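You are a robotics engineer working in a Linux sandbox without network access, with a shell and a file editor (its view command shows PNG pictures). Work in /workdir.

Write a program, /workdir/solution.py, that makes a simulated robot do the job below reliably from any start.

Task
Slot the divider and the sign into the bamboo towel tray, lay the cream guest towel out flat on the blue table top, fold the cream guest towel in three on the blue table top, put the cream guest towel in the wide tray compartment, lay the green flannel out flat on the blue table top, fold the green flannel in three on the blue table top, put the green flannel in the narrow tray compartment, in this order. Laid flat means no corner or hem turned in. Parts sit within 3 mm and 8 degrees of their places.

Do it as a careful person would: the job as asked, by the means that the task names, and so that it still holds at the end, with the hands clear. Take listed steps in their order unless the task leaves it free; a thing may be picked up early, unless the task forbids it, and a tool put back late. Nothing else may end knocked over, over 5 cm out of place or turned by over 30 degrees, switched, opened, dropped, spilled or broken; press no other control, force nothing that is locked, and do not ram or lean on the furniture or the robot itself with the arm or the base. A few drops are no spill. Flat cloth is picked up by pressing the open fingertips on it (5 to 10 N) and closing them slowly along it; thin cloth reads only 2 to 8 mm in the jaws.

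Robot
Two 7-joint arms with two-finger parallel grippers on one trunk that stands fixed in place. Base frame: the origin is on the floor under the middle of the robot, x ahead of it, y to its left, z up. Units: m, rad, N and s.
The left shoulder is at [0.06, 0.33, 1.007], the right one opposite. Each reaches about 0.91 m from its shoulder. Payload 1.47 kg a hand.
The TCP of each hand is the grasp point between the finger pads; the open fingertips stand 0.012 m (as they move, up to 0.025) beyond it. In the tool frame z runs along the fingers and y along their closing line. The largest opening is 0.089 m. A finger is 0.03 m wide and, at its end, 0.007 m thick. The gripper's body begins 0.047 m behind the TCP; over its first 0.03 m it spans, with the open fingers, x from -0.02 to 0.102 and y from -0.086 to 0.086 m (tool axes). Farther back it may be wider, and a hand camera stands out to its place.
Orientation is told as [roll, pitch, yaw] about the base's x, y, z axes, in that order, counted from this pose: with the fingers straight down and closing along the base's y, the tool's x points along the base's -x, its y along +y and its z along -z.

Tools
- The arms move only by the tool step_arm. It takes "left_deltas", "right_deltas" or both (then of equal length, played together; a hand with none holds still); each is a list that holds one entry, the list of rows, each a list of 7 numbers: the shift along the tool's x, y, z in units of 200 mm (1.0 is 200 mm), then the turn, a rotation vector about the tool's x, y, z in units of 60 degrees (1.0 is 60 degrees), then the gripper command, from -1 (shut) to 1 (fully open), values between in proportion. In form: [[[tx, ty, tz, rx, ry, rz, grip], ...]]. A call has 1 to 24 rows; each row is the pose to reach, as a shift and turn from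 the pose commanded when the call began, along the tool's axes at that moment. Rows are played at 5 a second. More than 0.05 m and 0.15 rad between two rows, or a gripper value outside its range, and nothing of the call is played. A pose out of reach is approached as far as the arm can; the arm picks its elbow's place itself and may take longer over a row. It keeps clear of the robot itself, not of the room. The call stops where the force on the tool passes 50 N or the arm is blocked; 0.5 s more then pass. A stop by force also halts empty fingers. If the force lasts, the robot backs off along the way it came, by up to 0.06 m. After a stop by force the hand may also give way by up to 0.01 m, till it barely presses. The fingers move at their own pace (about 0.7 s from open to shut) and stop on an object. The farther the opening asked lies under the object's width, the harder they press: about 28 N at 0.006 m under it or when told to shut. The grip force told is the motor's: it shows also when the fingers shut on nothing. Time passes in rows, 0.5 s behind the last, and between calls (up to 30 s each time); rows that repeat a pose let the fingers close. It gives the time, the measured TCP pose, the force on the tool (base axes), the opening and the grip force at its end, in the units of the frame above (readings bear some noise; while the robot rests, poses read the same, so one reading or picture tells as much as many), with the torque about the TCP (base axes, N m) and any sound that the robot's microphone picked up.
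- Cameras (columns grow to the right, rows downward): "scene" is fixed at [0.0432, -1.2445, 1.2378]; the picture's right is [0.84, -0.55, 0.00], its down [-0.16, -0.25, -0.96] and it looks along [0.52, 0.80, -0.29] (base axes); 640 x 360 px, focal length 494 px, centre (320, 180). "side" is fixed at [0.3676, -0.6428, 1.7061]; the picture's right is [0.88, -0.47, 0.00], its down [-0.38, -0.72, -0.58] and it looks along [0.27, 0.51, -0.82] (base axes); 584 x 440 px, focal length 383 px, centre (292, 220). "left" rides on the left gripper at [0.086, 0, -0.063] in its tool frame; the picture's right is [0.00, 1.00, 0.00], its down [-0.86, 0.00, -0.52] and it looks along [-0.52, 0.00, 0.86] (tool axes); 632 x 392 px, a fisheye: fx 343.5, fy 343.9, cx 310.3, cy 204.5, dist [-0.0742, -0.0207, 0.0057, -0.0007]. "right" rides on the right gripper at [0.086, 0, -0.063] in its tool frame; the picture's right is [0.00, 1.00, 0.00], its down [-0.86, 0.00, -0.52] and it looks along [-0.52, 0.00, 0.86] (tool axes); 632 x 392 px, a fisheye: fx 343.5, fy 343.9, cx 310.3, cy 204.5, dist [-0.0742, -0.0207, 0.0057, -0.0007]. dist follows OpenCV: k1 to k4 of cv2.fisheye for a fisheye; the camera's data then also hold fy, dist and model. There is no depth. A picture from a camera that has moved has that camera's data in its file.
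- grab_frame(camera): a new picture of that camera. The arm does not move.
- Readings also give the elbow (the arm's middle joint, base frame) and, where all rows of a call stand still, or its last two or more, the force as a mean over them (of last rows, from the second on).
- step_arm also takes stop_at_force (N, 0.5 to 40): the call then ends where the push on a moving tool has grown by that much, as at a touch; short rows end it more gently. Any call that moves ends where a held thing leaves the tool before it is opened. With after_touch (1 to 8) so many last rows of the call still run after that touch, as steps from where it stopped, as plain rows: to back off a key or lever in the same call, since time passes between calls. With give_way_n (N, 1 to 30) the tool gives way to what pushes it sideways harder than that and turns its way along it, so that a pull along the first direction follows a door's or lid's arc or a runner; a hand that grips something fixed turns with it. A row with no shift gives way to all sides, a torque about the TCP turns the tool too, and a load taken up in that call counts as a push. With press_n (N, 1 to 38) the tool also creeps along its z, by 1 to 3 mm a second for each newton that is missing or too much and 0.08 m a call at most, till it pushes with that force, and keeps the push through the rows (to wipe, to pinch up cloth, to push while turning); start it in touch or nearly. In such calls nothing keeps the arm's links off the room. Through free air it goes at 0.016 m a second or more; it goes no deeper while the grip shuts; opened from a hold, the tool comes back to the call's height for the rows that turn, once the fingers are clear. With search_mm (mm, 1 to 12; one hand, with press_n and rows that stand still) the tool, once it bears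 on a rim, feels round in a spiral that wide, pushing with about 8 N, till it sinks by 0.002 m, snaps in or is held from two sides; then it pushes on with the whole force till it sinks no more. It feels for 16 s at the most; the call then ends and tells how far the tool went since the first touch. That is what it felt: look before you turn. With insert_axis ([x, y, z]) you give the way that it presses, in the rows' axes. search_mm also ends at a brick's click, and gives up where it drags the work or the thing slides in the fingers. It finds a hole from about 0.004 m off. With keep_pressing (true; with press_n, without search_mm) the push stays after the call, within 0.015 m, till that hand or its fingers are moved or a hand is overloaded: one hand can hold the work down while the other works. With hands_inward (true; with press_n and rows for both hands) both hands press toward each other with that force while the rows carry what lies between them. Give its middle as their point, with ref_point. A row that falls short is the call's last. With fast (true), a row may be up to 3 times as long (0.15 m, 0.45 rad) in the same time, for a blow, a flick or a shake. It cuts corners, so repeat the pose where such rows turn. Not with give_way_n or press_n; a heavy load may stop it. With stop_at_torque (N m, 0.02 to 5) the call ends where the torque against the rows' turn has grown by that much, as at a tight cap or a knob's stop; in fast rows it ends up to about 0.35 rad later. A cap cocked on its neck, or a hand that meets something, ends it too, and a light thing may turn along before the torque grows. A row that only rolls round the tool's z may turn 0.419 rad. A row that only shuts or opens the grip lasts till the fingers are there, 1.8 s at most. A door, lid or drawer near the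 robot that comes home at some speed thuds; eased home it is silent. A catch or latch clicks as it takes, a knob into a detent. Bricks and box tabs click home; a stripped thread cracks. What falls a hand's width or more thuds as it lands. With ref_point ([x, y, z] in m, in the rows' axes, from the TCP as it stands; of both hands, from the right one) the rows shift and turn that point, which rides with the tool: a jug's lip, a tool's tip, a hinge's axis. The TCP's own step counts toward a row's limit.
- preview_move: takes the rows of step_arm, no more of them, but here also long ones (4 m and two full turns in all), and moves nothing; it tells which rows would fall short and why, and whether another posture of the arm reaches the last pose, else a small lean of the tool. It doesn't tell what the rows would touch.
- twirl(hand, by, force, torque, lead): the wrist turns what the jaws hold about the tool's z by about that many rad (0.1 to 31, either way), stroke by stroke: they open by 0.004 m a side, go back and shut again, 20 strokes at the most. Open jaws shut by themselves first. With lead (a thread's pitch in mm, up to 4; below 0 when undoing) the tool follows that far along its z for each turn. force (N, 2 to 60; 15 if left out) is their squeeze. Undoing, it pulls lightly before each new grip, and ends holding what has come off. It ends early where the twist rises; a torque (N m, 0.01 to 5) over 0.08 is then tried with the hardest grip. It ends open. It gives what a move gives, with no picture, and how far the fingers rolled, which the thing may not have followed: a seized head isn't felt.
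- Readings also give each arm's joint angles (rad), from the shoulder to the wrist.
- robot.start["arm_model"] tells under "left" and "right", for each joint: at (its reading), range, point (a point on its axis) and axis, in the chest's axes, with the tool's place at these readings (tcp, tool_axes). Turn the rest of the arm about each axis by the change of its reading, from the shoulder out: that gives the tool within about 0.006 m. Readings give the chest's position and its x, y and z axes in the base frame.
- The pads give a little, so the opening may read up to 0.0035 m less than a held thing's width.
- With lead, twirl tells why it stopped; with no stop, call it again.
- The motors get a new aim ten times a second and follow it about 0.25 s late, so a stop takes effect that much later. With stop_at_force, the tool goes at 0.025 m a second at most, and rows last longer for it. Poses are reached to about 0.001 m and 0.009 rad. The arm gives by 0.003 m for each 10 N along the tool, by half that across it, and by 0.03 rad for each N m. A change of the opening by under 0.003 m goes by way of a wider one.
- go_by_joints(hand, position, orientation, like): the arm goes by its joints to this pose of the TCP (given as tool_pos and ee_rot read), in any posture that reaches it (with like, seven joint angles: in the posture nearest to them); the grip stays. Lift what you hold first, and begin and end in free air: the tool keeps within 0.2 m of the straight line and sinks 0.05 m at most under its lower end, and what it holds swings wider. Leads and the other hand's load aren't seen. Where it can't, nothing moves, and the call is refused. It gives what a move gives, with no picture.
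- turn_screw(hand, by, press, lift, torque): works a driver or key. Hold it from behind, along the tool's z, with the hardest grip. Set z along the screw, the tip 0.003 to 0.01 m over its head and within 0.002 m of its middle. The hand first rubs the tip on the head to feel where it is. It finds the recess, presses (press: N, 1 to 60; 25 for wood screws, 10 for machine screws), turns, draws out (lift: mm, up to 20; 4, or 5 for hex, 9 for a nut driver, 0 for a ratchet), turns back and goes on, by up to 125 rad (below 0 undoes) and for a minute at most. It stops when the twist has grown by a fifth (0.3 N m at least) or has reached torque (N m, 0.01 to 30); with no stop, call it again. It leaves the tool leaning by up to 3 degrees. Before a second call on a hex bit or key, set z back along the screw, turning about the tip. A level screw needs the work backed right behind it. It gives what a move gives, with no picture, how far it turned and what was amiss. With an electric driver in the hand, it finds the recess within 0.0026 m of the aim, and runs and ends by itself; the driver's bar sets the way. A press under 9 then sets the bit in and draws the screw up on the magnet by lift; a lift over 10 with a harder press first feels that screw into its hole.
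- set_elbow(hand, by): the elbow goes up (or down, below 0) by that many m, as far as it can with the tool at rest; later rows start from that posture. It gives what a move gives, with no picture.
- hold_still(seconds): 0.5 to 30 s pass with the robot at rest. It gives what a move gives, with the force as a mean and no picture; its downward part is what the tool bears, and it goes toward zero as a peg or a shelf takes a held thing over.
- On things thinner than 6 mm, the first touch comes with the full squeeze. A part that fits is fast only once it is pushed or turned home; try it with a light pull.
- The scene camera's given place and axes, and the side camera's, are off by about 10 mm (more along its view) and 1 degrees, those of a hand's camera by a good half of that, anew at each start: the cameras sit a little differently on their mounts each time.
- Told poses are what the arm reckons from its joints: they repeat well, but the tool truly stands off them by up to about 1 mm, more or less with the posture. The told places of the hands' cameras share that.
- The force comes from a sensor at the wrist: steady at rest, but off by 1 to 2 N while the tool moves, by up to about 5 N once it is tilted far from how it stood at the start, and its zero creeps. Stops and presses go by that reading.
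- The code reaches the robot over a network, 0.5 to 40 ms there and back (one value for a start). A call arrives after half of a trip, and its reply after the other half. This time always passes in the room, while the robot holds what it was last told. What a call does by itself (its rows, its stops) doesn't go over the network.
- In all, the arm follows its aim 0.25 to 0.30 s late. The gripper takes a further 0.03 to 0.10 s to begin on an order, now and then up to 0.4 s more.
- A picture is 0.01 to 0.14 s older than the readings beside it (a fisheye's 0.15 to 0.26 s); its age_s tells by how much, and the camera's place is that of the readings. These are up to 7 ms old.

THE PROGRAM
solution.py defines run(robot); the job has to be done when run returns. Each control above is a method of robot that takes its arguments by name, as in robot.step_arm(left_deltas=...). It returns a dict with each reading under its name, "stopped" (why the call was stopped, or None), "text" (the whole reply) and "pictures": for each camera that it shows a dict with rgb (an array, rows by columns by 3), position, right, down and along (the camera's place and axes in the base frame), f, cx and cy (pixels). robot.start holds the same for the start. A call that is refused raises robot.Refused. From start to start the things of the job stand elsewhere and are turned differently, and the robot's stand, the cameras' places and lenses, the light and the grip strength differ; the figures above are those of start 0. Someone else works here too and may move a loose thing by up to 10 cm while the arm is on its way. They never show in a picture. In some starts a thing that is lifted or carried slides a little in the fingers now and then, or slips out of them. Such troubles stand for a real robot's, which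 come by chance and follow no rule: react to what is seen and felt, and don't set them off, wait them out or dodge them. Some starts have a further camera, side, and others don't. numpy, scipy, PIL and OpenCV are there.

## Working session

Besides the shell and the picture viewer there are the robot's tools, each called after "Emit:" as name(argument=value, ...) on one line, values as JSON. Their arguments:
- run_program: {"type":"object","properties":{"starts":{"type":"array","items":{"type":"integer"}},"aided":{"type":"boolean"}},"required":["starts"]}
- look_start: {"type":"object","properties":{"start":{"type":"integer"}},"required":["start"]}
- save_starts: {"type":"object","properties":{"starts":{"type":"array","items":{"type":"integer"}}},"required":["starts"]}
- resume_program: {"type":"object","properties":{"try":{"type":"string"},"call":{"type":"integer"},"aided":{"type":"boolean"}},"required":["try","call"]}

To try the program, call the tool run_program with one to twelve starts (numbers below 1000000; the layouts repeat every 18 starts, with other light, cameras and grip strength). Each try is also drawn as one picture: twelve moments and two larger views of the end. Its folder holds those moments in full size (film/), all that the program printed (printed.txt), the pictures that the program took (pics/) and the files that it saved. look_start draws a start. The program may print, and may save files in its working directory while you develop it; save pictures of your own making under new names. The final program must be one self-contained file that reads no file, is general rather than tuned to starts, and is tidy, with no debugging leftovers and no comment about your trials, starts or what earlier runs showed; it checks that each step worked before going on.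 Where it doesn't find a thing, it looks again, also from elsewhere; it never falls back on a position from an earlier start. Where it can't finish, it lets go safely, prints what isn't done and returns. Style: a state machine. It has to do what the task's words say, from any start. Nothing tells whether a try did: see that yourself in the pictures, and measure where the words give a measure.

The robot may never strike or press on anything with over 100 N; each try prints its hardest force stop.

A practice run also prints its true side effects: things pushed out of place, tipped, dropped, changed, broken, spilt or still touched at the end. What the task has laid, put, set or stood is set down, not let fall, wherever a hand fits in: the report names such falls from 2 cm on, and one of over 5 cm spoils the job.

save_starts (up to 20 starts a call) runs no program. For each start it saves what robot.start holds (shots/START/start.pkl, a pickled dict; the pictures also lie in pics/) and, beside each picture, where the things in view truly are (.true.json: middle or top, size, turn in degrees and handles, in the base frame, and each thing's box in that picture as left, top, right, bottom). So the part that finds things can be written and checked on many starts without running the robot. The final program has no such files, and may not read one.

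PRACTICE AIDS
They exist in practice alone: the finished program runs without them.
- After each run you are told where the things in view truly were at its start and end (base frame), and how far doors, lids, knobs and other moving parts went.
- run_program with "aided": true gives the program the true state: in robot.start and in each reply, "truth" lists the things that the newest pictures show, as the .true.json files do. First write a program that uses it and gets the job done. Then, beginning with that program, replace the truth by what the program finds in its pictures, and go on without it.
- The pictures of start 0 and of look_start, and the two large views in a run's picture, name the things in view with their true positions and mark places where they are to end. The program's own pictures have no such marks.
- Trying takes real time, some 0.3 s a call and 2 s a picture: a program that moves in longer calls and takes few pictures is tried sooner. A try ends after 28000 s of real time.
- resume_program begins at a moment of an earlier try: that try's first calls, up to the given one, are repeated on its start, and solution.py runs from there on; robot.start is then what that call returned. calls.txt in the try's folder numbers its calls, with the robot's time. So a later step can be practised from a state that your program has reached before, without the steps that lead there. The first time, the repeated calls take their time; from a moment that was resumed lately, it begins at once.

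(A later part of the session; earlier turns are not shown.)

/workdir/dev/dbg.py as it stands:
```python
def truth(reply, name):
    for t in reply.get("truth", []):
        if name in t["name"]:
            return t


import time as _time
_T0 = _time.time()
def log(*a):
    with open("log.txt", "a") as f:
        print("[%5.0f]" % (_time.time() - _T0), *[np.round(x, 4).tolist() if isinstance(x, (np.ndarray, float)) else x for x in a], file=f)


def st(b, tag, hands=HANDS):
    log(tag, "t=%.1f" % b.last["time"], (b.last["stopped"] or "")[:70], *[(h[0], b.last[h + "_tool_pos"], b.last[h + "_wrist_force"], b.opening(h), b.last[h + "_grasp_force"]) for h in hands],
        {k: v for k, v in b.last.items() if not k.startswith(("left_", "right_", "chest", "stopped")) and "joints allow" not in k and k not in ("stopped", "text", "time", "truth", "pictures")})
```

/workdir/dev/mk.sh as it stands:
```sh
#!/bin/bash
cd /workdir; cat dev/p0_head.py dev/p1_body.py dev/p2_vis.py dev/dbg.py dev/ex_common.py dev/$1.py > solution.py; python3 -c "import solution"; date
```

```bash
            return {hand: leaning(hand, Pose(middle + SIDE[hand] * vec(*half, 0), start[hand].yaw + turned * twist[hand], opening=0))
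                    for hand in HANDS}

        span, near = norm(line), self.scene.table.low[0]
        top = vec(near + 0.24, self.centred(cloth.length + 0.02), self.PINCH_Z + min(cloth.length, self.diagonal - 0.5 * span) + 0.03)
        self.spot = vec(near + 0.2, top[1])
        lifted = at_height(centre[:2], TABLE_Z + 0.12)
        body.move(*(hands(lifted + s * (top - lifted), span - 0.01, s) for s in np.linspace(0, 1, 2 + int(abs(slew) / 0.3))), hold=4)
        span = self.draw_taut(lambda width: hands(top, width), span - 0.01)
        y = self.centred(span + 0.05)
        far = self.scene.leaflet_front([y - span / 2, y + span / 2]) - 0.045
        hang = cloth.width if span > 0.75 * cloth.length else cloth.length - 0.03
        first, last = vec(far, y, self.PINCH_Z + hang - 0.01), vec(near + 0.075, y, self.PINCH_Z + 0.009)
        body.move(hands(first + (0, 0, 0.01), span), hands(first, span), step=0.03, hold=3)
        share = np.linspace(0, 1, 13)[1:]
        drop = np.interp(share, (0, 0.35, 0.6, 0.85, 1), (0, 0.17, 0.44, 0.78, 1))
        body.move(*(hands(first + (last - first) * (s, 0, d), span) for s, d in zip(share, drop)))
        st(body, "laid")  #DBG
        self.release(HANDS, 0.03, (-0.02, 0))

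    def draw_taut(self, hands, span):
        """Parts the hands in small steps until the cloth pulls. Gives the span at which it is just straight."""
        def pull():
            return -sum(SIDE[hand] * self.body.last[hand + "_mean force"][1] for hand in HANDS) / 2

        slack, span0 = pull(), span
        F = []  #DBG
        while span < self.diagonal - 0.05:
            span += 0.018
            self.body.move(hands(span), hold=2)
            F.append(round(pull() - slack, 2))  #DBG
            if not all(self.body.holds(hand) for hand in HANDS):
                raise Setback(f"the {self.cloth.name} slipped from a hand")
            if pull() - slack > 0.6:
                break
        log("taut", span0, span, F)  #DBG
        return span - min(0.014, 0.004 + 0.004 * (pull() - slack))

    def folds_shown(self):
        """How many folds the cloth shows if it lies as a neat rectangle, else None."""
        cloth, shape = self.cloth, self.shape
        if shape.cover > 0.8:
            return 0 if shape.is_rectangle(cloth.width, cloth.length, 0.018, 0.012) and shape.cover > 0.95 else None
        folds = 1 if shape.cover > 0.52 else 2
        return folds if shape.is_rectangle(cloth.width, cloth.length * (3 - folds) / 3, 0.03, 0.022) else None

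    def fold(self, side, folds_before):
        """Lays a third of the cloth over, by the two corners on its left (side 1) or right (-1)."""
        body, cloth = self.body, self.cloth
        own = "left" if side > 0 else "right"
        near, far = self.shape.quadrangle()[:, (side + 1) // 2]
        hem = unit(far - near)
        inward = -side * left_of(hem)
        grips = {hand: self.pinch_pose(hand, corner + 0.02 * inward, nearest(heading(hem), SIDE[hand] * PI), 0.036)
                 for hand, corner in ((own, far - 0.022 * hem), (OTHER[own], near + 0.022 * hem))}
        if not all(grips.values()):
            return self.slide(-side)
        show(self, grips)  #DBG
        self.pinch(grips, dict.fromkeys(HANDS, inward), height=0.008)
        travel = cloth.length * 2 / 3 - 0.085 + 0.01 * folds_before
        rise = 0.014 + 0.007 * folds_before
        body.play({hand: [pose.but(shift=(*(inward * travel * (1 - math.cos(a)) / 2), 0.39 * travel * math.sin(a) + rise * a / PI))
                          for a in np.linspace(0, PI, 15)[1:]] for hand, pose in body.aim.items()})
        st(body, "over")  #DBG
        self.release(HANDS, 0.03, 0.02 * inward)

    def slide(self, side):
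        """Draws the cloth to its left (side 1) or right (-1) under the fingertips, so that both hands reach its other end."""
        body, corners = self.body, self.shape.quadrangle()
        edge = corners[:, (side + 1) // 2].mean(0)
        distance = min(0.2, side * (self.room()[(side + 1) // 2] - edge[1]))
        hand = "left" if side > 0 else "right"
        grip = self.pinch_pose(hand, edge - (0, side * 0.03), SIDE[hand] * 1.5 * PI, 0.07)
        if grip is None or distance < 0.02:
            raise Setback(f"the {self.cloth.name} lies out of reach")
        self.approach({hand: grip}, self.PINCH_Z + 0.015)
        way = np.r_[np.zeros(7), np.linspace(0, side * distance, 14)]
        body.play({hand: [body.aim[hand].but(shift=(0, y, 0)) for y in way]}, press_n=5)
        self.spot = self.spot + (0, side * distance)
        body.go(hand, body.aim[hand].but(shift=(0, 0, 0.1)))

    def stow(self):
        """Lifts the folded cloth by its near end, stands its far end in the compartment and lays it down."""
        body, scene, cloth = self.body, self.scene, self.cloth
        hand = min(HANDS, key=lambda h: norm(scene.tray[:3, 3] - SHOULDER[h]))
        near, far = self.shape.quadrangle().mean(1)
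        ahead = unit(far - near)
        grip = self.pinch_pose(hand, near + 0.03 * ahead, nearest(heading(ahead) + PI / 2, SIDE[hand] * 1.5 * PI), 0.06)
        if grip is None:
            return self.slide(SIDE[hand])
        show(self, {hand: grip})  #DBG
        self.pinch({hand: grip}, {hand: ahead}, force=9, height=0.025)
        start, radius = body.aim[hand], cloth.width - 0.055

        def arc(low, direction):
            return [leaning(hand, low.but(shift=radius * vec(*(direction * (1 - math.cos(a))), math.sin(a))))
                    for a in np.linspace(0, 0.46 * PI, 13)]

        place = scene.tray @ frame((0.06 - cloth.width / 2, np.mean(cloth.bay), 0))
        end = Pose((*place[:2, 3], self.PINCH_Z + TRAY_FLOOR + 0.01), nearest(heading(place[:2, 1]), start.yaw), opening=0)
        up, down = arc(start, ahead), arc(end, place[:2, 0])[::-1]
        self.spot = None
        body.go(hand, *up[1:], up[-1].but(shift=(0, 0, 0.08)))
        body.go(hand, down[0].but(shift=(-0.03, 0, 0.07)), step=0.025, hold=4)
        peek(self, hand, "above")  #DBG
        body.go(hand, down[0].but(shift=(-0.02, 0, 0.015)), down[0], step=0.02)
        peek(self, hand, "standing")  #DBG
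        body.go(hand, *down[1:])
        st(body, "laid in", [hand]); peek(self, hand, "laid")  #DBG
        self.spot = moved(scene.tray, (0, np.mean(cloth.bay), 0))[:2]
        body.go(hand, *(body.aim[hand].but(opening=0.06 * s, shift=-0.025 * s * place[:3, 0]) for s in (0.25, 0.5, 0.75, 1)))
        body.go(hand, body.aim[hand].but(shift=(0, 0, 0.1)))

    def is_stowed(self, pictures):
        cloth, tray = self.cloth, self.scene.tray
        inside = grid((-TRAY_HALF_INSIDE, cloth.bay[0]), (TRAY_HALF_INSIDE, cloth.bay[1]), 0.004)
        covered = (shown(pictures, cloth.colour, moved(tray, at_height(inside, 0.02)))[0] > 0.4).sum() * 0.004 ** 2
        around = grid((-0.3, -0.3), (0.3, 0.3), 0.004)
        beyond = (abs(around - (0, np.mean(cloth.bay))) > (TRAY_HALF_INSIDE + 0.005, np.ptp(cloth.bay) / 2 + 0.005)).any(-1)
        spilt = opened(shown(pictures, cloth.colour, moved(tray, at_height(around, TRAY_RIM)))[0] > 0.7, 1)[beyond].sum() * 0.004 ** 2
        log("stowed", covered / (cloth.length * cloth.width / 3), spilt)  #DBG
        return covered > 0.8 * cloth.length * cloth.width / 3 and spilt < 0.0004


E
cat > h_job.py <<'E'
# ---------------------------------------------------------------- the job

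class State(enum.Enum):
    SURVEY = enum.auto()
    INSPECT_PART = enum.auto()
    STAND_UP = enum.auto()
    BRING = enum.auto()
    SLOT_IN = enum.auto()
    MAKE_ROOM = enum.auto()
    INSPECT_CLOTH = enum.auto()
    DRAG_OUT = enum.auto()
    SPREAD = enum.auto()
    FOLD = enum.auto()
    STOW = enum.auto()
    RECOVER = enum.auto()
    DONE = enum.auto()


class Job:
    """Each state is a method that gives the next. Every action is followed by an inspection of what it did."""
    TRIES = {State.SURVEY: 3, State.INSPECT_PART: 14, State.MAKE_ROOM: 6, State.INSPECT_CLOTH: 45, State.RECOVER: 25}

    def __init__(self, robot):
        self.robot, self.body = robot, Body(robot)
        self.scene = Scene(self.body)
        self.todo = [DIVIDER, SIGN, TOWEL, FLANNEL]
        self.handlers = {}
        self.tries = Counter()
        self.folds = None       # None until the cloth has been seen lying flat
        self.fold_side = self.pair = self.last_action = None

    @property
    def handler(self):
        return self.handlers[self.todo[0]]

    def run(self):
        state = State.SURVEY
        state = getattr(self, "first", state)  #DBG
        while state is not State.DONE:
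            self.tries[state, self.todo[0]] += 1
            if self.tries[state, self.todo[0]] > self.TRIES.get(state, math.inf):
                break
            log("STATE", state.name, self.todo[0].name, "t=%.1f" % self.body.last["time"]); keep(self)  #DBG
            if self.body.last["time"] > LIMIT: break  #DBG
            try:
                state = getattr(self, state.name.lower())()
            except (Setback, self.robot.Refused) as trouble:
                log("SETBACK", str(trouble))  #DBG
                print(f"{state.name}: {trouble}")
                state = State.RECOVER
        self.finish()

    def inspection(self):
        if not self.handlers:
            return State.SURVEY
        if not self.todo:
            return State.DONE
        return State.INSPECT_PART if isinstance(self.todo[0], Part) else State.INSPECT_CLOTH

    def survey(self):
        self.body.take_posture()
        pictures = self.scene.survey()
        self.handlers = {thing: (Fitter if isinstance(thing, Part) else Folder)(self.scene, thing, pictures) for thing in self.todo}
        return self.inspection()

    def inspect_part(self):
        fitter = self.handler
        fitter.locate()
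        if fitter.is_seated():
            self.scene.fitted.append(self.todo.pop(0))
            return State.MAKE_ROOM if self.todo[0] is TOWEL else self.inspection()
        if not fitter.is_upright():
            return State.STAND_UP
        return State.SLOT_IN if fitter.picking_hand() == fitter.seating_hand() else State.BRING

    def stand_up(self):
        self.handler.stand_up()
        return State.INSPECT_PART

    def bring(self):
        self.handler.bring()
        return State.INSPECT_PART

    def slot_in(self):
        self.handler.slot_in(self.tries[State.SLOT_IN, self.todo[0]] - 1)
        return State.INSPECT_PART

    def make_room(self):
        waiting = self.handlers[FLANNEL]
        waiting.locate()
        if waiting.shape.outline[:, 1].min() < waiting.room()[1] - 0.03:
            waiting.move_aside()
        return State.INSPECT_CLOTH

    def inspect_cloth(self):
        folder = self.handler
        pictures = folder.locate()
        if self.folds == 2 and self.scene.over_tray(folder.spot, 0):
            self.scene.find_tray(pictures)
            if folder.is_stowed(pictures) or ONCE:
                self.todo.pop(0)
                self.folds = self.last_action = None
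                return self.inspection()
        folds = folder.folds_shown()
        if folds == 0:
            self.fold_side = -1 if folder.spot[1] >= 0 else 1
        self.folds = folds if folds == 0 or (self.folds is not None and folds in (self.folds, self.folds + 1)) else None
        if self.folds is not None:
            return State.STOW if self.folds == 2 else State.FOLD
        score, self.pair = folder.best_pair()
        heap = folder.shape.cover < 0.4 and self.last_action is not State.DRAG_OUT
        return State.DRAG_OUT if self.pair is None or (heap and score < 0.15) else State.SPREAD

    def drag_out(self):
        self.last_action = State.DRAG_OUT
        self.handler.drag_out()
        return State.INSPECT_CLOTH

    def spread(self):
        self.last_action = State.SPREAD
        self.handler.spread(self.pair)
        return State.INSPECT_CLOTH

    def fold(self):
        self.handler.fold(self.fold_side * (-1) ** self.folds, self.folds)
        return State.INSPECT_CLOTH

    def stow(self):
        self.handler.stow()
        return State.INSPECT_CLOTH

    def recover(self):
        self.body.let_go()
        return self.inspection()

    def finish(self):
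        try:
            self.body.let_go()
        except (Setback, self.robot.Refused) as trouble:
            print("While letting go:", trouble)
        if self.todo:
            print("Not done:", ", ".join(f"the {thing.name} is not in its place in the tray" for thing in self.todo))


def run(robot):
    Job(robot).run()
E
cat >> dbg.py <<'E'
LIMIT = 1e9; ONCE = False; OBS = []  #DBG
def keep(job):  #DBG
    s = job.scene  #DBG
    if s.table is not None and s.tray is not None: _json.dump(dict(mounts={h: c.mount.tolist() for h, c in job.body.cameras.items()}, blue={h: c.blue.tolist() for h, c in job.body.cameras.items()}, low=s.table.low.tolist(), high=s.table.high.tolist(), leaflet=s.table.leaflet.tolist(), tray=s.tray.tolist(), shots=SHOTS, obs=OBS), open("keep.json", "w"))  #DBG
def plan_view(pictures, low, high, cell=0.00125):  #DBG
    cells = grid(low, high, cell); tot = 0; wt = 1e-6  #DBG
    for p in pictures:  #DBG
        uv = p.project(at_height(cells, 0.745)); w = (sample(p.clear, uv) + 1e-4) * np.exp(-np.minimum(norm(cells - p.place[:2, 3], axis=-1), 0.5) / 0.02) * 1e14  #DBG
        tot = tot + w[..., None] * sample(p.rgb, uv) * (vec(105, 120, 135) / np.median(p.rgb[p.mask("table")], 0)); wt = wt + w  #DBG
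    return np.ascontiguousarray(np.clip(tot / wt[..., None], 0, 255).astype(np.uint8)[::-1, ::-1, ::-1])  #DBG
def show(f, grips=None):  #DBG
    s = f.shape; low, high = s.centre - (0.24, 0.3), s.centre + (0.24, 0.3); px = lambda p: tuple(int(v) for v in ((high - p[:2]) / 0.00125)[::-1])  #DBG
    if grips is None:  #DBG
        t = truth(f.cloth.name); im = f._im = plan_view(s.pictures, low, high)  #DBG
        OBS.append(dict(name=f.cloth.colour, shot=len(SHOTS), truth=t, time=f.body.last["time"]))  #DBG
        for tip in s.tips:  #DBG
            q = tip.point - 0.02 * unit(tip.sides.sum(0)); cv2.putText(im, "%d" % (100 * tip.merit), (px(q)[0] - 8, px(q)[1] + 5), 0, 0.45, (0, 255, 255), 1, 16)  #DBG
        for k, c in zip(t["own_corners"] if t else [], [(0, 0, 255), (0, 160, 0), (255, 0, 0), (255, 0, 255)]): cv2.circle(im, px(vec(*k)), 4, c, 2)  #DBG
        cv2.putText(im, "%.2f / %s" % (s.cover, t and t["lies_open"]), (330, 16), 0, 0.55, (255, 255, 255), 1, 16)  #DBG
        log("OBS", len(OBS), s.cover, s.centre, t and (t["lies_open"], t["top_z"], t["own_corners"]))  #DBG
    else:  #DBG
        im = f._im  #DBG
        for h, g in grips.items():  #DBG
            for y in (-.5, .5): cv2.line(im, *[px(moved(g.matrix, (x, y * g.opening, 0.025))) for x in (-.01, .01)], (0, 0, 0) if h == "left" else (0, 90, 200), 2)  #DBG
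    cv2.imwrite("o%02d.jpg" % len(OBS), im)  #DBG
def peek(f, hand, tag):  #DBG
    if TRUTH:  #DBG
        r = f.body.robot.grab_frame(camera="side"); f.body.look(hand); t = truth(f.cloth.name); log("peek", tag, f.body.aim[hand].p, t["own_corners"], t["corners"], t["centre"])  #DBG
E
cd /workdir; cat > mk.sh <<'E'
#!/bin/bash
# mk.sh [extra.py] : development build
cd /workdir; cat src/a_*.py src/dbg.py src/[b-z]_*.py $1 > solution.py; python3 -c "import solution"; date
E
chmod +x mk.sh
cat > t/v5.py <<'E'
exec(open('/workdir/t/lib.py').read())
cams,tb,tray=pickle.load(open(f'/workdir/t/c2.pkl','rb'))
fs=[f for f in sorted(glob.glob(f'/workdir/runs/009_start2/pics/*.png')) if 'left' in f or 'right' in f]
ps=[pic(f,cams) for f in fs[2:14]]
for p in ps: p.keep_to(tb)
for c in (TOWEL,FLANNEL):
    t=time.time(); s=find_cloth(c,tb,ps); print(time.time()-t,s.cover,s.centre,cv2.contourArea(s.outline.astype(np.float32),True),tr(2)[c.name]['own_corners'])
    for k in s.tips: print(k.point.round(3),round(k.merit,2),np.round(k.info,4))
    print(s.quadrangle().round(2).tolist())
E
python3 t/v5.py; cat runs/009_start2/log.txt | cut -c1-260 | head -20
```

```text
0.3314948081970215 0.2413263305872442 [0.74825315 0.17345816] 0.02837997647705992 [[0.75, 0.234, 0.744], [0.672, 0.166, 0.743], [0.679, 0.034, 0.743], [0.744, 0.229, 0.791]]
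[0.671 0.149] 0.08 [1.3142 0.0086 0.0092]
[0.678 0.035] 0.28 [1.4757 0.0031 0.0075]
[0.719 0.028] 0.01 [2.0549 0.002  0.0212]
[0.837 0.223] 0.0 [2.1687 0.0075 0.0177]
[0.809 0.273] 0.0 [2.2887 0.002  0.0372]
[0.773 0.286] 0.0 [3.0416 0.0614 0.0264]
[0.736 0.293] 0.01 [2.1948 0.0013 0.0194]
[0.698 0.276] 0.0 [2.094  0.0028 0.0254]
[[[0.69, 0.09], [0.69, 0.32]], [[0.75, 0.05], [0.85, 0.24]]]
0.18845915794372559 0.26984071736041587 [0.52101804 0.11760001] 0.021155512241056607 [[0.569, 0.084, 0.743], [0.513, 0.008, 0.748], [0.443, 0.038, 0.747], [0.613, 0.141, 0.748]]
[0.441 0.04 ] 0.44 [1.5762 0.0028 0.0059]
[0.514 0.009] 0.0 [1.4911 0.0045 0.0264]
[0.546 0.02 ] 0.01 [2.138  0.0025 0.0173]
[0.617 0.15 ] 0.0 [1.8941 0.0038 0.0222]
[0.619 0.18 ] 0.01 [1.9068 0.0036 0.0209]
[[[0.42, 0.07], [0.51, 0.2]], [[0.52, 0.03], [0.62, 0.16]]]
[    6] home t=3.9  ('r', [0.4505, -0.3303, 1.0202], [0.1, 0.0, -0.1], 0.0888, 0.1) {}
[    6]    q [0.438, 0.106, 0.234, 1.67, -0.024, 1.37, -2.463] [-0.01, -0.295, 0.009, 2.19, 0.003, 1.246, -0.145]
[   10] home t=7.2  ('l', [0.4499, 0.3297, 1.0198], [0.3, -0.2, 0.5], 0.0888, 0.1) {}
[   10]    q [0.016, -0.298, -0.012, 2.194, -0.007, 1.244, -0.136] [-0.012, -0.297, 0.01, 2.192, 0.003, 1.246, -0.143]
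[   14] view t=8.7  ('l', [0.42, 0.3313, 1.2003], [-0.2, -0.1, 0.2], 0.0888, 0.0) ('r', [0.4196, -0.3298, 1.2001], [-0.1, -0.5, 0.1], 0.0888, 0.0) {}
[   14]    q [-0.012, -0.644, 0.002, 2.073, 0.01, 1.312, -0.009] [-0.037, -0.646, 0.024, 2.075, 0.017, 1.312, -0.012]
[   19] view t=10.7  ('l', [0.4951, 0.0402, 1.0512], [0.0, -0.3, 0.5], 0.0888, 0.1) ('r', [0.4943, -0.4001, 1.0494], [-0.1, -0.8, 0.2], 0.0888, 0.0) {}
[   19]    q [-0.702, -0.264, 1.323, 1.977, -0.154, 0.955, 2.135] [-0.45, -0.489, 0.288, 2.423, 0.094, 0.723, 1.199]
[   24] view t=13.1  ('l', [0.6149, 0.0404, 1.0009], [0.1, 0.0, 0.6], 0.0888, 0.1) ('r', [0.6147, -0.4002, 1.0001], [-0.1, -0.8, 0.3], 0.0888, 0.2) {}
[   24]    q [-1.504, -0.344, 1.899, 2.147, -0.681, 0.035, 1.232] [1.276, -0.241, -1.251, 2.353, 1.091, -0.094, -1.206]
[   29] view t=15.5  ('l', [0.4951, 0.0201, 1.0508], [0.2, -0.2, 0.8], 0.0888, 0.0) ('r', [0.4939, -0.3801, 1.0496], [0.1, -0.3, 0.5], 0.0888, 0.1) {}
[   29]    q [-1.393, 0.508, 2.016, 2.313, -0.394, 0.396, -0.588] [0.703, -0.562, -0.956, 2.292, 0.271, 0.935, -1.78]
[   34] view t=17.7  ('l', [0.5453, 0.07, 1.0513], [0.0, -0.3, 0.4], 0.0888, 0.1) ('r', [0.5444, -0.4297, 1.0499], [0.1, -0.2, 0.0], 0.0888, 0.0) {}
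[   34]    q [-0.693, 0.682, 1.543, 1.595, -0.548, 1.381, -1.785] [1.651, -0.339, -1.745, 1.695, -0.134, 1.408, -2.717]
[   40] view t=20.7  ('l', [0.4198, 0.3307, 1.0999], [0.0, -0.2, 0.4], 0.0888, 0.1) ('r', [0.4191, -0.3298, 1.0996], [-0.2, -0.6, 0.0], 0.0888, 0.1) {}
[   40]    q [-2.344, 0.881, 2.625, 2.381, -0.571, 1.213, 0.485] [0.269, -0.747, -0.185, 2.416, -0.195, 1.068, 0.171]
[   57] div grasp t=30.1  ('r', [0.6216, -0.264, 0.7825], [0.0, -0.4, 0.0], 0.014, 26.8) {}
[   70] observer t=36.7  ('l', [0.5849, -0.3001, 0.9032], [0.2, -0.4, 0.5], 0.0888, 0.1) ('r', [0.6138, -0.7008, 0.8301], [0.1, -0.4, -1.3], 0.014, 27.2) {}
[   83] div down t=42.5 stopped in row 7 (right hand): the force on the tool changed by as muc ('r', [0.6145, -0.701, 0.8048], [1.0, -0.3, 0.2], 0.014, 26.9) {}
[  120] search t=59.7  ('r', [0.6146, -0.7005, 0.8029], [-4.2, 0.5, 7.5], 0.014, 27.3) {'the right tool went since the first touch': [0.0, 0.0004, -0.0017]}
```

```bash
cd /workdir && ls -la . src t && wc -l src/*.py && cat mk.sh && cat src/a_geom.py src/b_things.py src/dbg.py
```

```text
.:
total 68
drwxr-xr-x  9 agent agent  4096 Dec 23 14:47 .
drwxr-xr-x 22 root  root   4096 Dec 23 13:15 ..
drwxr-xr-x  2 agent agent  4096 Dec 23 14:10 dev
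-rwxr-xr-x  1 agent agent   158 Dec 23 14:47 mk.sh
drwxr-xr-x  2 agent agent  4096 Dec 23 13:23 pics
drwxr-xr-x 20 agent agent  4096 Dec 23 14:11 runs
drwxr-xr-x 20 agent agent  4096 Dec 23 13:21 shots
-rw-r--r--  1 agent agent 21752 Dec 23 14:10 solution.py
drwxr-xr-x  2 agent agent  4096 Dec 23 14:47 src
drwxr-xr-x  3 agent agent  4096 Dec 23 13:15 start0
drwxr-xr-x  2 agent agent  4096 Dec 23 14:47 t

src:
total 100
drwxr-xr-x 2 agent agent  4096 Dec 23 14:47 .
drwxr-xr-x 9 agent agent  4096 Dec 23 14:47 ..
-rw-r--r-- 1 agent agent  5340 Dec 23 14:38 a_geom.py
-rw-r--r-- 1 agent agent  2245 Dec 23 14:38 b_things.py
-rw-r--r-- 1 agent agent 14810 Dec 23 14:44 c_vision.py
-rw-r--r-- 1 agent agent  5448 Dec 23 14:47 d_shape.py
-rw-r--r-- 1 agent agent  3461 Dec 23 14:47 dbg.py
-rw-r--r-- 1 agent agent  8897 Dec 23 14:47 e_body.py
-rw-r--r-- 1 agent agent 10943 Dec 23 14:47 f_parts.py
-rw-r--r-- 1 agent agent 17373 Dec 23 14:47 g_cloth.py
-rw-r--r-- 1 agent agent  5228 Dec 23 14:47 h_job.py

t:
total 3444
drwxr-xr-x 2 agent agent   4096 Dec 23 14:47 .
drwxr-xr-x 9 agent agent   4096 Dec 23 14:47 ..
-rw-r--r-- 1 agent agent 690097 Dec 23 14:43 c11.pkl
-rw-r--r-- 1 agent agent 692401 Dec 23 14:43 c13.pkl
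-rw-r--r-- 1 agent agent 692401 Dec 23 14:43 c2.pkl
-rw-r--r-- 1 agent agent 690097 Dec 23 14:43 c4.pkl
-rw-r--r-- 1 agent agent 687601 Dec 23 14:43 c6.pkl
-rw-r--r-- 1 agent agent    772 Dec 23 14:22 cal.pkl
-rw-r--r-- 1 agent agent   2262 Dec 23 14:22 cal1.py
-rw-r--r-- 1 agent agent   2537 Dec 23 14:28 cal2.pkl
-rw-r--r-- 1 agent agent   5891 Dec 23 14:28 fit1.py
-rw-r--r-- 1 agent agent    756 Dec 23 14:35 lay.py
-rw-r--r-- 1 agent agent   1654 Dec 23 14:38 lib.py
-rw-r--r-- 1 agent agent   1055 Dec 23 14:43 v1.py
-rw-r--r-- 1 agent agent    973 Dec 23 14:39 v2.py
-rw-r--r-- 1 agent agent   2416 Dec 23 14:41 v3.py
-rw-r--r-- 1 agent agent   1305 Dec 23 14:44 v4.py
-rw-r--r-- 1 agent agent    575 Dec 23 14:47 v5.py
-rw-r--r-- 1 agent agent    966 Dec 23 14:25 wb.py
  170 src/a_geom.py
   53 src/b_things.py
  294 src/c_vision.py
   98 src/d_shape.py
   39 src/dbg.py
  183 src/e_body.py
  192 src/f_parts.py
  297 src/g_cloth.py
  146 src/h_job.py
 1472 total
#!/bin/bash
# mk.sh [extra.py] : development build
cd /workdir; cat src/a_*.py src/dbg.py src/[b-z]_*.py $1 > solution.py; python3 -c "import solution"; date
"""Assembles the towel tray, then flattens, folds and stows the two cloths, by the hands' cameras and by touch."""
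import enum
import itertools
import math
from collections import Counter
from dataclasses import dataclass

import cv2
import numpy as np
from numpy.linalg import inv, norm
from scipy import ndimage, optimize
from scipy.spatial.transform import Rotation

PI = math.pi
HANDS = ("left", "right")
SIDE = {"left": 1, "right": -1}
OTHER = {"left": "right", "right": "left"}
MAX_OPENING = 0.089
TABLE_Z = 0.74


class Setback(Exception):
    """A step did not work; the job goes on from a new look."""


# ---------------------------------------------------------------- geometry

def vec(*values):
    return np.array(values, float)


def unit(v):
    return np.asarray(v, float) / (norm(v, axis=-1, keepdims=True) + 1e-12)


def heading(v):
    return math.atan2(v[1], v[0])


def along(angle):
    return vec(math.cos(angle), math.sin(angle))


def left_of(v):
    return np.stack([-v[..., 1], v[..., 0]], -1)


def wrap(angle, period=2 * PI):
    return (angle + period / 2) % period - period / 2


def nearest(angle, target, period=PI):
    return target + wrap(angle - target, period)


def at_height(xy, z):
    return np.concatenate([xy, np.full(np.shape(xy)[:-1] + (1,), z)], -1)


def frame(shift=(0, 0, 0), spin=(0, 0, 0), about=(0, 0, 0)):
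    """A rigid motion: a turn by a rotation vector about a point, then a shift."""
    matrix = np.eye(4)
    matrix[:3, :3] = cv2.Rodrigues(vec(*spin))[0]
    matrix[:3, 3] = vec(*shift) + about - matrix[:3, :3] @ about
    return matrix


def on_table(x, y, yaw):
    return frame((x, y, TABLE_Z), (0, 0, yaw))


def moved(matrix, points):
    return np.asarray(points, float) @ matrix[:3, :3].T + matrix[:3, 3]


def grid(low, high, cell):
    return np.dstack(np.meshgrid(*(np.arange(low[i], high[i], cell) for i in (0, 1)), indexing="ij"))


def attitude(roll, pitch, yaw):
    return Rotation.from_euler("xyz", [roll, pitch, yaw]).as_matrix() @ np.diag([-1.0, 1.0, -1.0])


class Pose:
    """A hand's place: TCP position, yaw of the wrist, lean of the fingers (toward x and y) and the opening."""

    def __init__(self, p, yaw, lean=(0, 0), opening=MAX_OPENING):
        self.p, self.yaw, self.lean, self.opening = vec(*p), float(yaw), vec(*lean), opening

    @staticmethod
    def of(matrix, near_yaw, opening):
        lean = unit(matrix[:2, 2]) * math.acos(np.clip(-matrix[2, 2], -1, 1))
        upright = frame(spin=(-lean[1], lean[0], 0)) @ matrix
        return Pose(matrix[:3, 3], nearest(heading(-upright[:2, 0]), near_yaw, 2 * PI), lean, opening)

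    @property
    def matrix(self):
        matrix = frame(self.p, (self.lean[1], -self.lean[0], 0))
        matrix[:3, :3] = matrix[:3, :3] @ attitude(0, 0, self.yaw)
        return matrix

    @property
    def pointing(self):
        return self.matrix[:3, 2]

    def but(self, yaw=None, lean=None, opening=None, z=None, shift=(0, 0, 0)):
        pose = Pose(self.p + shift, self.yaw if yaw is None else yaw,
                    self.lean if lean is None else lean, self.opening if opening is None else opening)
        if z is not None:
            pose.p[2] = z
        return pose

    def back(self, distance):
        return self.but(shift=-distance * self.pointing)

    def toward(self, other, s):
        return Pose(self.p + s * (other.p - self.p), self.yaw + s * (other.yaw - self.yaw),
                    self.lean + s * (other.lean - self.lean), other.opening)


SHOULDER = {"left": vec(0.06, 0.33, 1.007), "right": vec(0.06, -0.33, 1.007)}
WRIST_BACK, WRIST_ASIDE, ARM_LENGTH = 0.247, 0.076, 0.634
CAMERA_PLACE = vec(0.086, 0, -0.063)
CLEAR_SIGHT = 0.36


def overreach(hand, pose):
    """By how much the pose lies beyond the arm's reach (below 0: within it)."""
    pointing = pose.pointing
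    wrist = pose.p - WRIST_BACK * pointing - SHOULDER[hand]
    axial = wrist @ pointing
    return math.hypot(axial, norm(wrist - axial * pointing) - WRIST_ASIDE) - ARM_LENGTH


def leaning(hand, pose):
    """The pose, with the fingers leant away from the shoulder as far as it takes to reach it."""
    away = unit((pose.p - SHOULDER[hand])[:2])
    for angle in np.arange(0, 1.2, 0.02):
        leant = pose.but(lean=pose.lean + angle * away)
        if overreach(hand, leant) <= 0:
            break
    return leant


def extra_lean(hand, pose):
    return norm(leaning(hand, pose).lean - pose.lean)


def mid_yaw(hand, p):
    """The yaw in the middle of the wrist's range at this place: the camera is on the far side."""
    return heading(p[:2] - SHOULDER[hand][:2]) + SIDE[hand] * (PI - 0.15)


def hand_pose(hand, matrix, opening):
    return Pose.of(matrix, mid_yaw(hand, matrix[:3, 3]), opening)


def viewpoint(hand, eye, target):
    """The pose that shows the target clear of the fingers, from as near to the given eye as the arm reaches."""
    eye = vec(max(eye[0], 0.36), *eye[1:])
    while True:
        sight = unit(target - eye)
        lean = unit(sight[:2]) * min(0.75, math.acos(-sight[2])) + (CLEAR_SIGHT, 0)
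        pose = Pose((0, 0, 0), SIDE[hand] * PI, lean)
        pose = pose.but(shift=eye - moved(pose.matrix, CAMERA_PLACE))
        if overreach(hand, pose) <= -0.01:
            return pose
        eye[:2] += 0.02 * unit((SHOULDER[hand] + (0.3, 0, 0) - eye)[:2])


# ---------------------------------------------------------------- the things

@dataclass(eq=False)
class Part:
    """A part of the tray. Its frame stands in the middle of its foot; the jaws take it across its y."""
    name: str
    boxes: np.ndarray
    turns: list     # motions that leave it as it is
    seat: tuple     # its place in the tray's frame
    grip: Pose      # how it is taken when it stands
    width: float    # what the jaws then hold
    lead: tuple     # the point of its foot that enters the seat first
    tilt: tuple     # the turn that lowers this point
    dip: float      # how far this point goes in before the part is straightened

    @property
    def corners(self):
        return np.array([c for box in self.boxes for c in itertools.product(*box.T)])

    @property
    def middle(self):
        return self.corners.mean(0)

    @property
    def length(self):
        return np.ptp(self.corners, axis=0).max()


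@dataclass(eq=False)
class Cloth:
    name: str
    colour: str
    length: float
    width: float
    bay: tuple      # the sides of its compartment, along the tray's y


TRAY = np.array([[(-0.168, -0.162, 0), (0.168, 0.162, 0.04)], [(0.16, 0.0355, 0), (0.196, 0.0745, 0.04)]])
TRAY_FLOOR, TRAY_RIM, TRAY_HALF_INSIDE = 0.006, 0.04, 0.16
LEAFLET = np.array([(x, y, z) for x, z in ((-0.012, 0), (0.09, 0.275), (0.21, 0)) for y in np.linspace(-0.225, 0.225, 7)])

DIVIDER = Part("divider", np.array([[(-0.1595, -0.007, 0), (0.1595, 0.007, 0.044)]]),
               [frame(spin=spin, about=(0, 0, 0.022)) for spin in PI * np.eye(4, 3, -1)],
               seat=(0, -0.026, TRAY_FLOOR), grip=Pose((0, 0, 0.043), PI, opening=0.05), width=0.014,
               lead=(-0.1595, 0, 0), tilt=(0, -0.05, 0), dip=0.008)
SIGN = Part("sign", np.array([[(-0.008, -0.012, 0), (0.008, 0.012, 0.04)], [(-0.0025, -0.04, 0.04), (0.0025, 0.04, 0.08)]]),
            [frame(), frame(spin=(0, 0, PI))],
            seat=(0.1805, 0.055, TRAY_FLOOR), grip=Pose((0, 0, 0.066), PI, (0.45, 0)), width=0.08,
            lead=(-0.008, -0.012, 0), tilt=(0.2, -0.3, 0), dip=0.003)
TOWEL = Cloth("cream guest towel", "cream", 0.42, 0.28, (-0.019, 0.154))
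FLANNEL = Cloth("green flannel", "green", 0.28, 0.28, (-0.154, -0.033))


import time as _time, json as _json, pickle as _pickle  #DBG
_T0 = _time.time()  #DBG
def _r(x):  #DBG
    if isinstance(x, (np.ndarray, float, np.floating)): return np.round(np.asarray(x, float), 4).tolist()  #DBG
    return [_r(v) for v in x] if isinstance(x, (list, tuple)) else x  #DBG
def log(*a):  #DBG
    with open("log.txt", "a") as f: print("[%5.0f]" % (_time.time() - _T0), *[_r(x) for x in a], file=f)  #DBG
def st(b, tag, hands=HANDS):  #DBG
    log(tag, "t=%.1f" % b.last["time"], (b.last["stopped"] or "")[:70], *[(h[0], b.last[h + "_tool_pos"], b.last[h + "_wrist_force"], b.opening(h)) for h in hands], {k: v for k, v in b.last.items() if not k.startswith(("left_", "right_", "chest", "stopped")) and "joints allow" not in k and k not in ("stopped", "text", "time", "truth", "pictures")} or "")  #DBG
TRUTH = {}; SHOTS = []  #DBG
def truth(name): return next((t for n, t in TRUTH.items() if name in n), None)  #DBG
LIMIT = 1e9; ONCE = False; OBS = []  #DBG
def keep(job):  #DBG
    s = job.scene  #DBG
    if s.table is not None and s.tray is not None: _json.dump(dict(mounts={h: c.mount.tolist() for h, c in job.body.cameras.items()}, blue={h: c.blue.tolist() for h, c in job.body.cameras.items()}, low=s.table.low.tolist(), high=s.table.high.tolist(), leaflet=s.table.leaflet.tolist(), tray=s.tray.tolist(), shots=SHOTS, obs=OBS), open("keep.json", "w"))  #DBG
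def plan_view(pictures, low, high, cell=0.00125):  #DBG
    cells = grid(low, high, cell); tot = 0; wt = 1e-6  #DBG
    for p in pictures:  #DBG
        uv = p.project(at_height(cells, 0.745)); w = (sample(p.clear, uv) + 1e-4) * np.exp(-np.minimum(norm(cells - p.place[:2, 3], axis=-1), 0.5) / 0.02) * 1e14  #DBG
        tot = tot + w[..., None] * sample(p.rgb, uv) * (vec(105, 120, 135) / np.median(p.rgb[p.mask("table")], 0)); wt = wt + w  #DBG
    return np.ascontiguousarray(np.clip(tot / wt[..., None], 0, 255).astype(np.uint8)[::-1, ::-1, ::-1])  #DBG
def show(f, grips=None):  #DBG
    s = f.shape; low, high = s.centre - (0.24, 0.3), s.centre + (0.24, 0.3); px = lambda p: tuple(int(v) for v in ((high - p[:2]) / 0.00125)[::-1])  #DBG
    if grips is None:  #DBG
        t = truth(f.cloth.name); im = f._im = plan_view(s.pictures, low, high)  #DBG
        OBS.append(dict(name=f.cloth.colour, shot=len(SHOTS), truth=t, time=f.body.last["time"]))  #DBG
        for tip in s.tips:  #DBG
            q = tip.point - 0.02 * unit(tip.sides.sum(0)); cv2.putText(im, "%d" % (100 * tip.merit), (px(q)[0] - 8, px(q)[1] + 5), 0, 0.45, (0, 255, 255), 1, 16)  #DBG
        for k, c in zip(t["own_corners"] if t else [], [(0, 0, 255), (0, 160, 0), (255, 0, 0), (255, 0, 255)]): cv2.circle(im, px(vec(*k)), 4, c, 2)  #DBG
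        cv2.putText(im, "%.2f / %s" % (s.cover, t and t["lies_open"]), (330, 16), 0, 0.55, (255, 255, 255), 1, 16)  #DBG
        log("OBS", len(OBS), s.cover, s.centre, t and (t["lies_open"], t["top_z"], t["own_corners"]))  #DBG
    else:  #DBG
        im = f._im  #DBG
        for h, g in grips.items():  #DBG
            for y in (-.5, .5): cv2.line(im, *[px(moved(g.matrix, (x, y * g.opening, 0.025))) for x in (-.01, .01)], (0, 0, 0) if h == "left" else (0, 90, 200), 2)  #DBG
    cv2.imwrite("o%02d.jpg" % len(OBS), im)  #DBG
def peek(f, hand, tag):  #DBG
    if TRUTH:  #DBG
        r = f.body.robot.grab_frame(camera="side"); f.body.look(hand); t = truth(f.cloth.name); log("peek", tag, f.body.aim[hand].p, t["own_corners"], t["corners"], t["centre"])  #DBG
```

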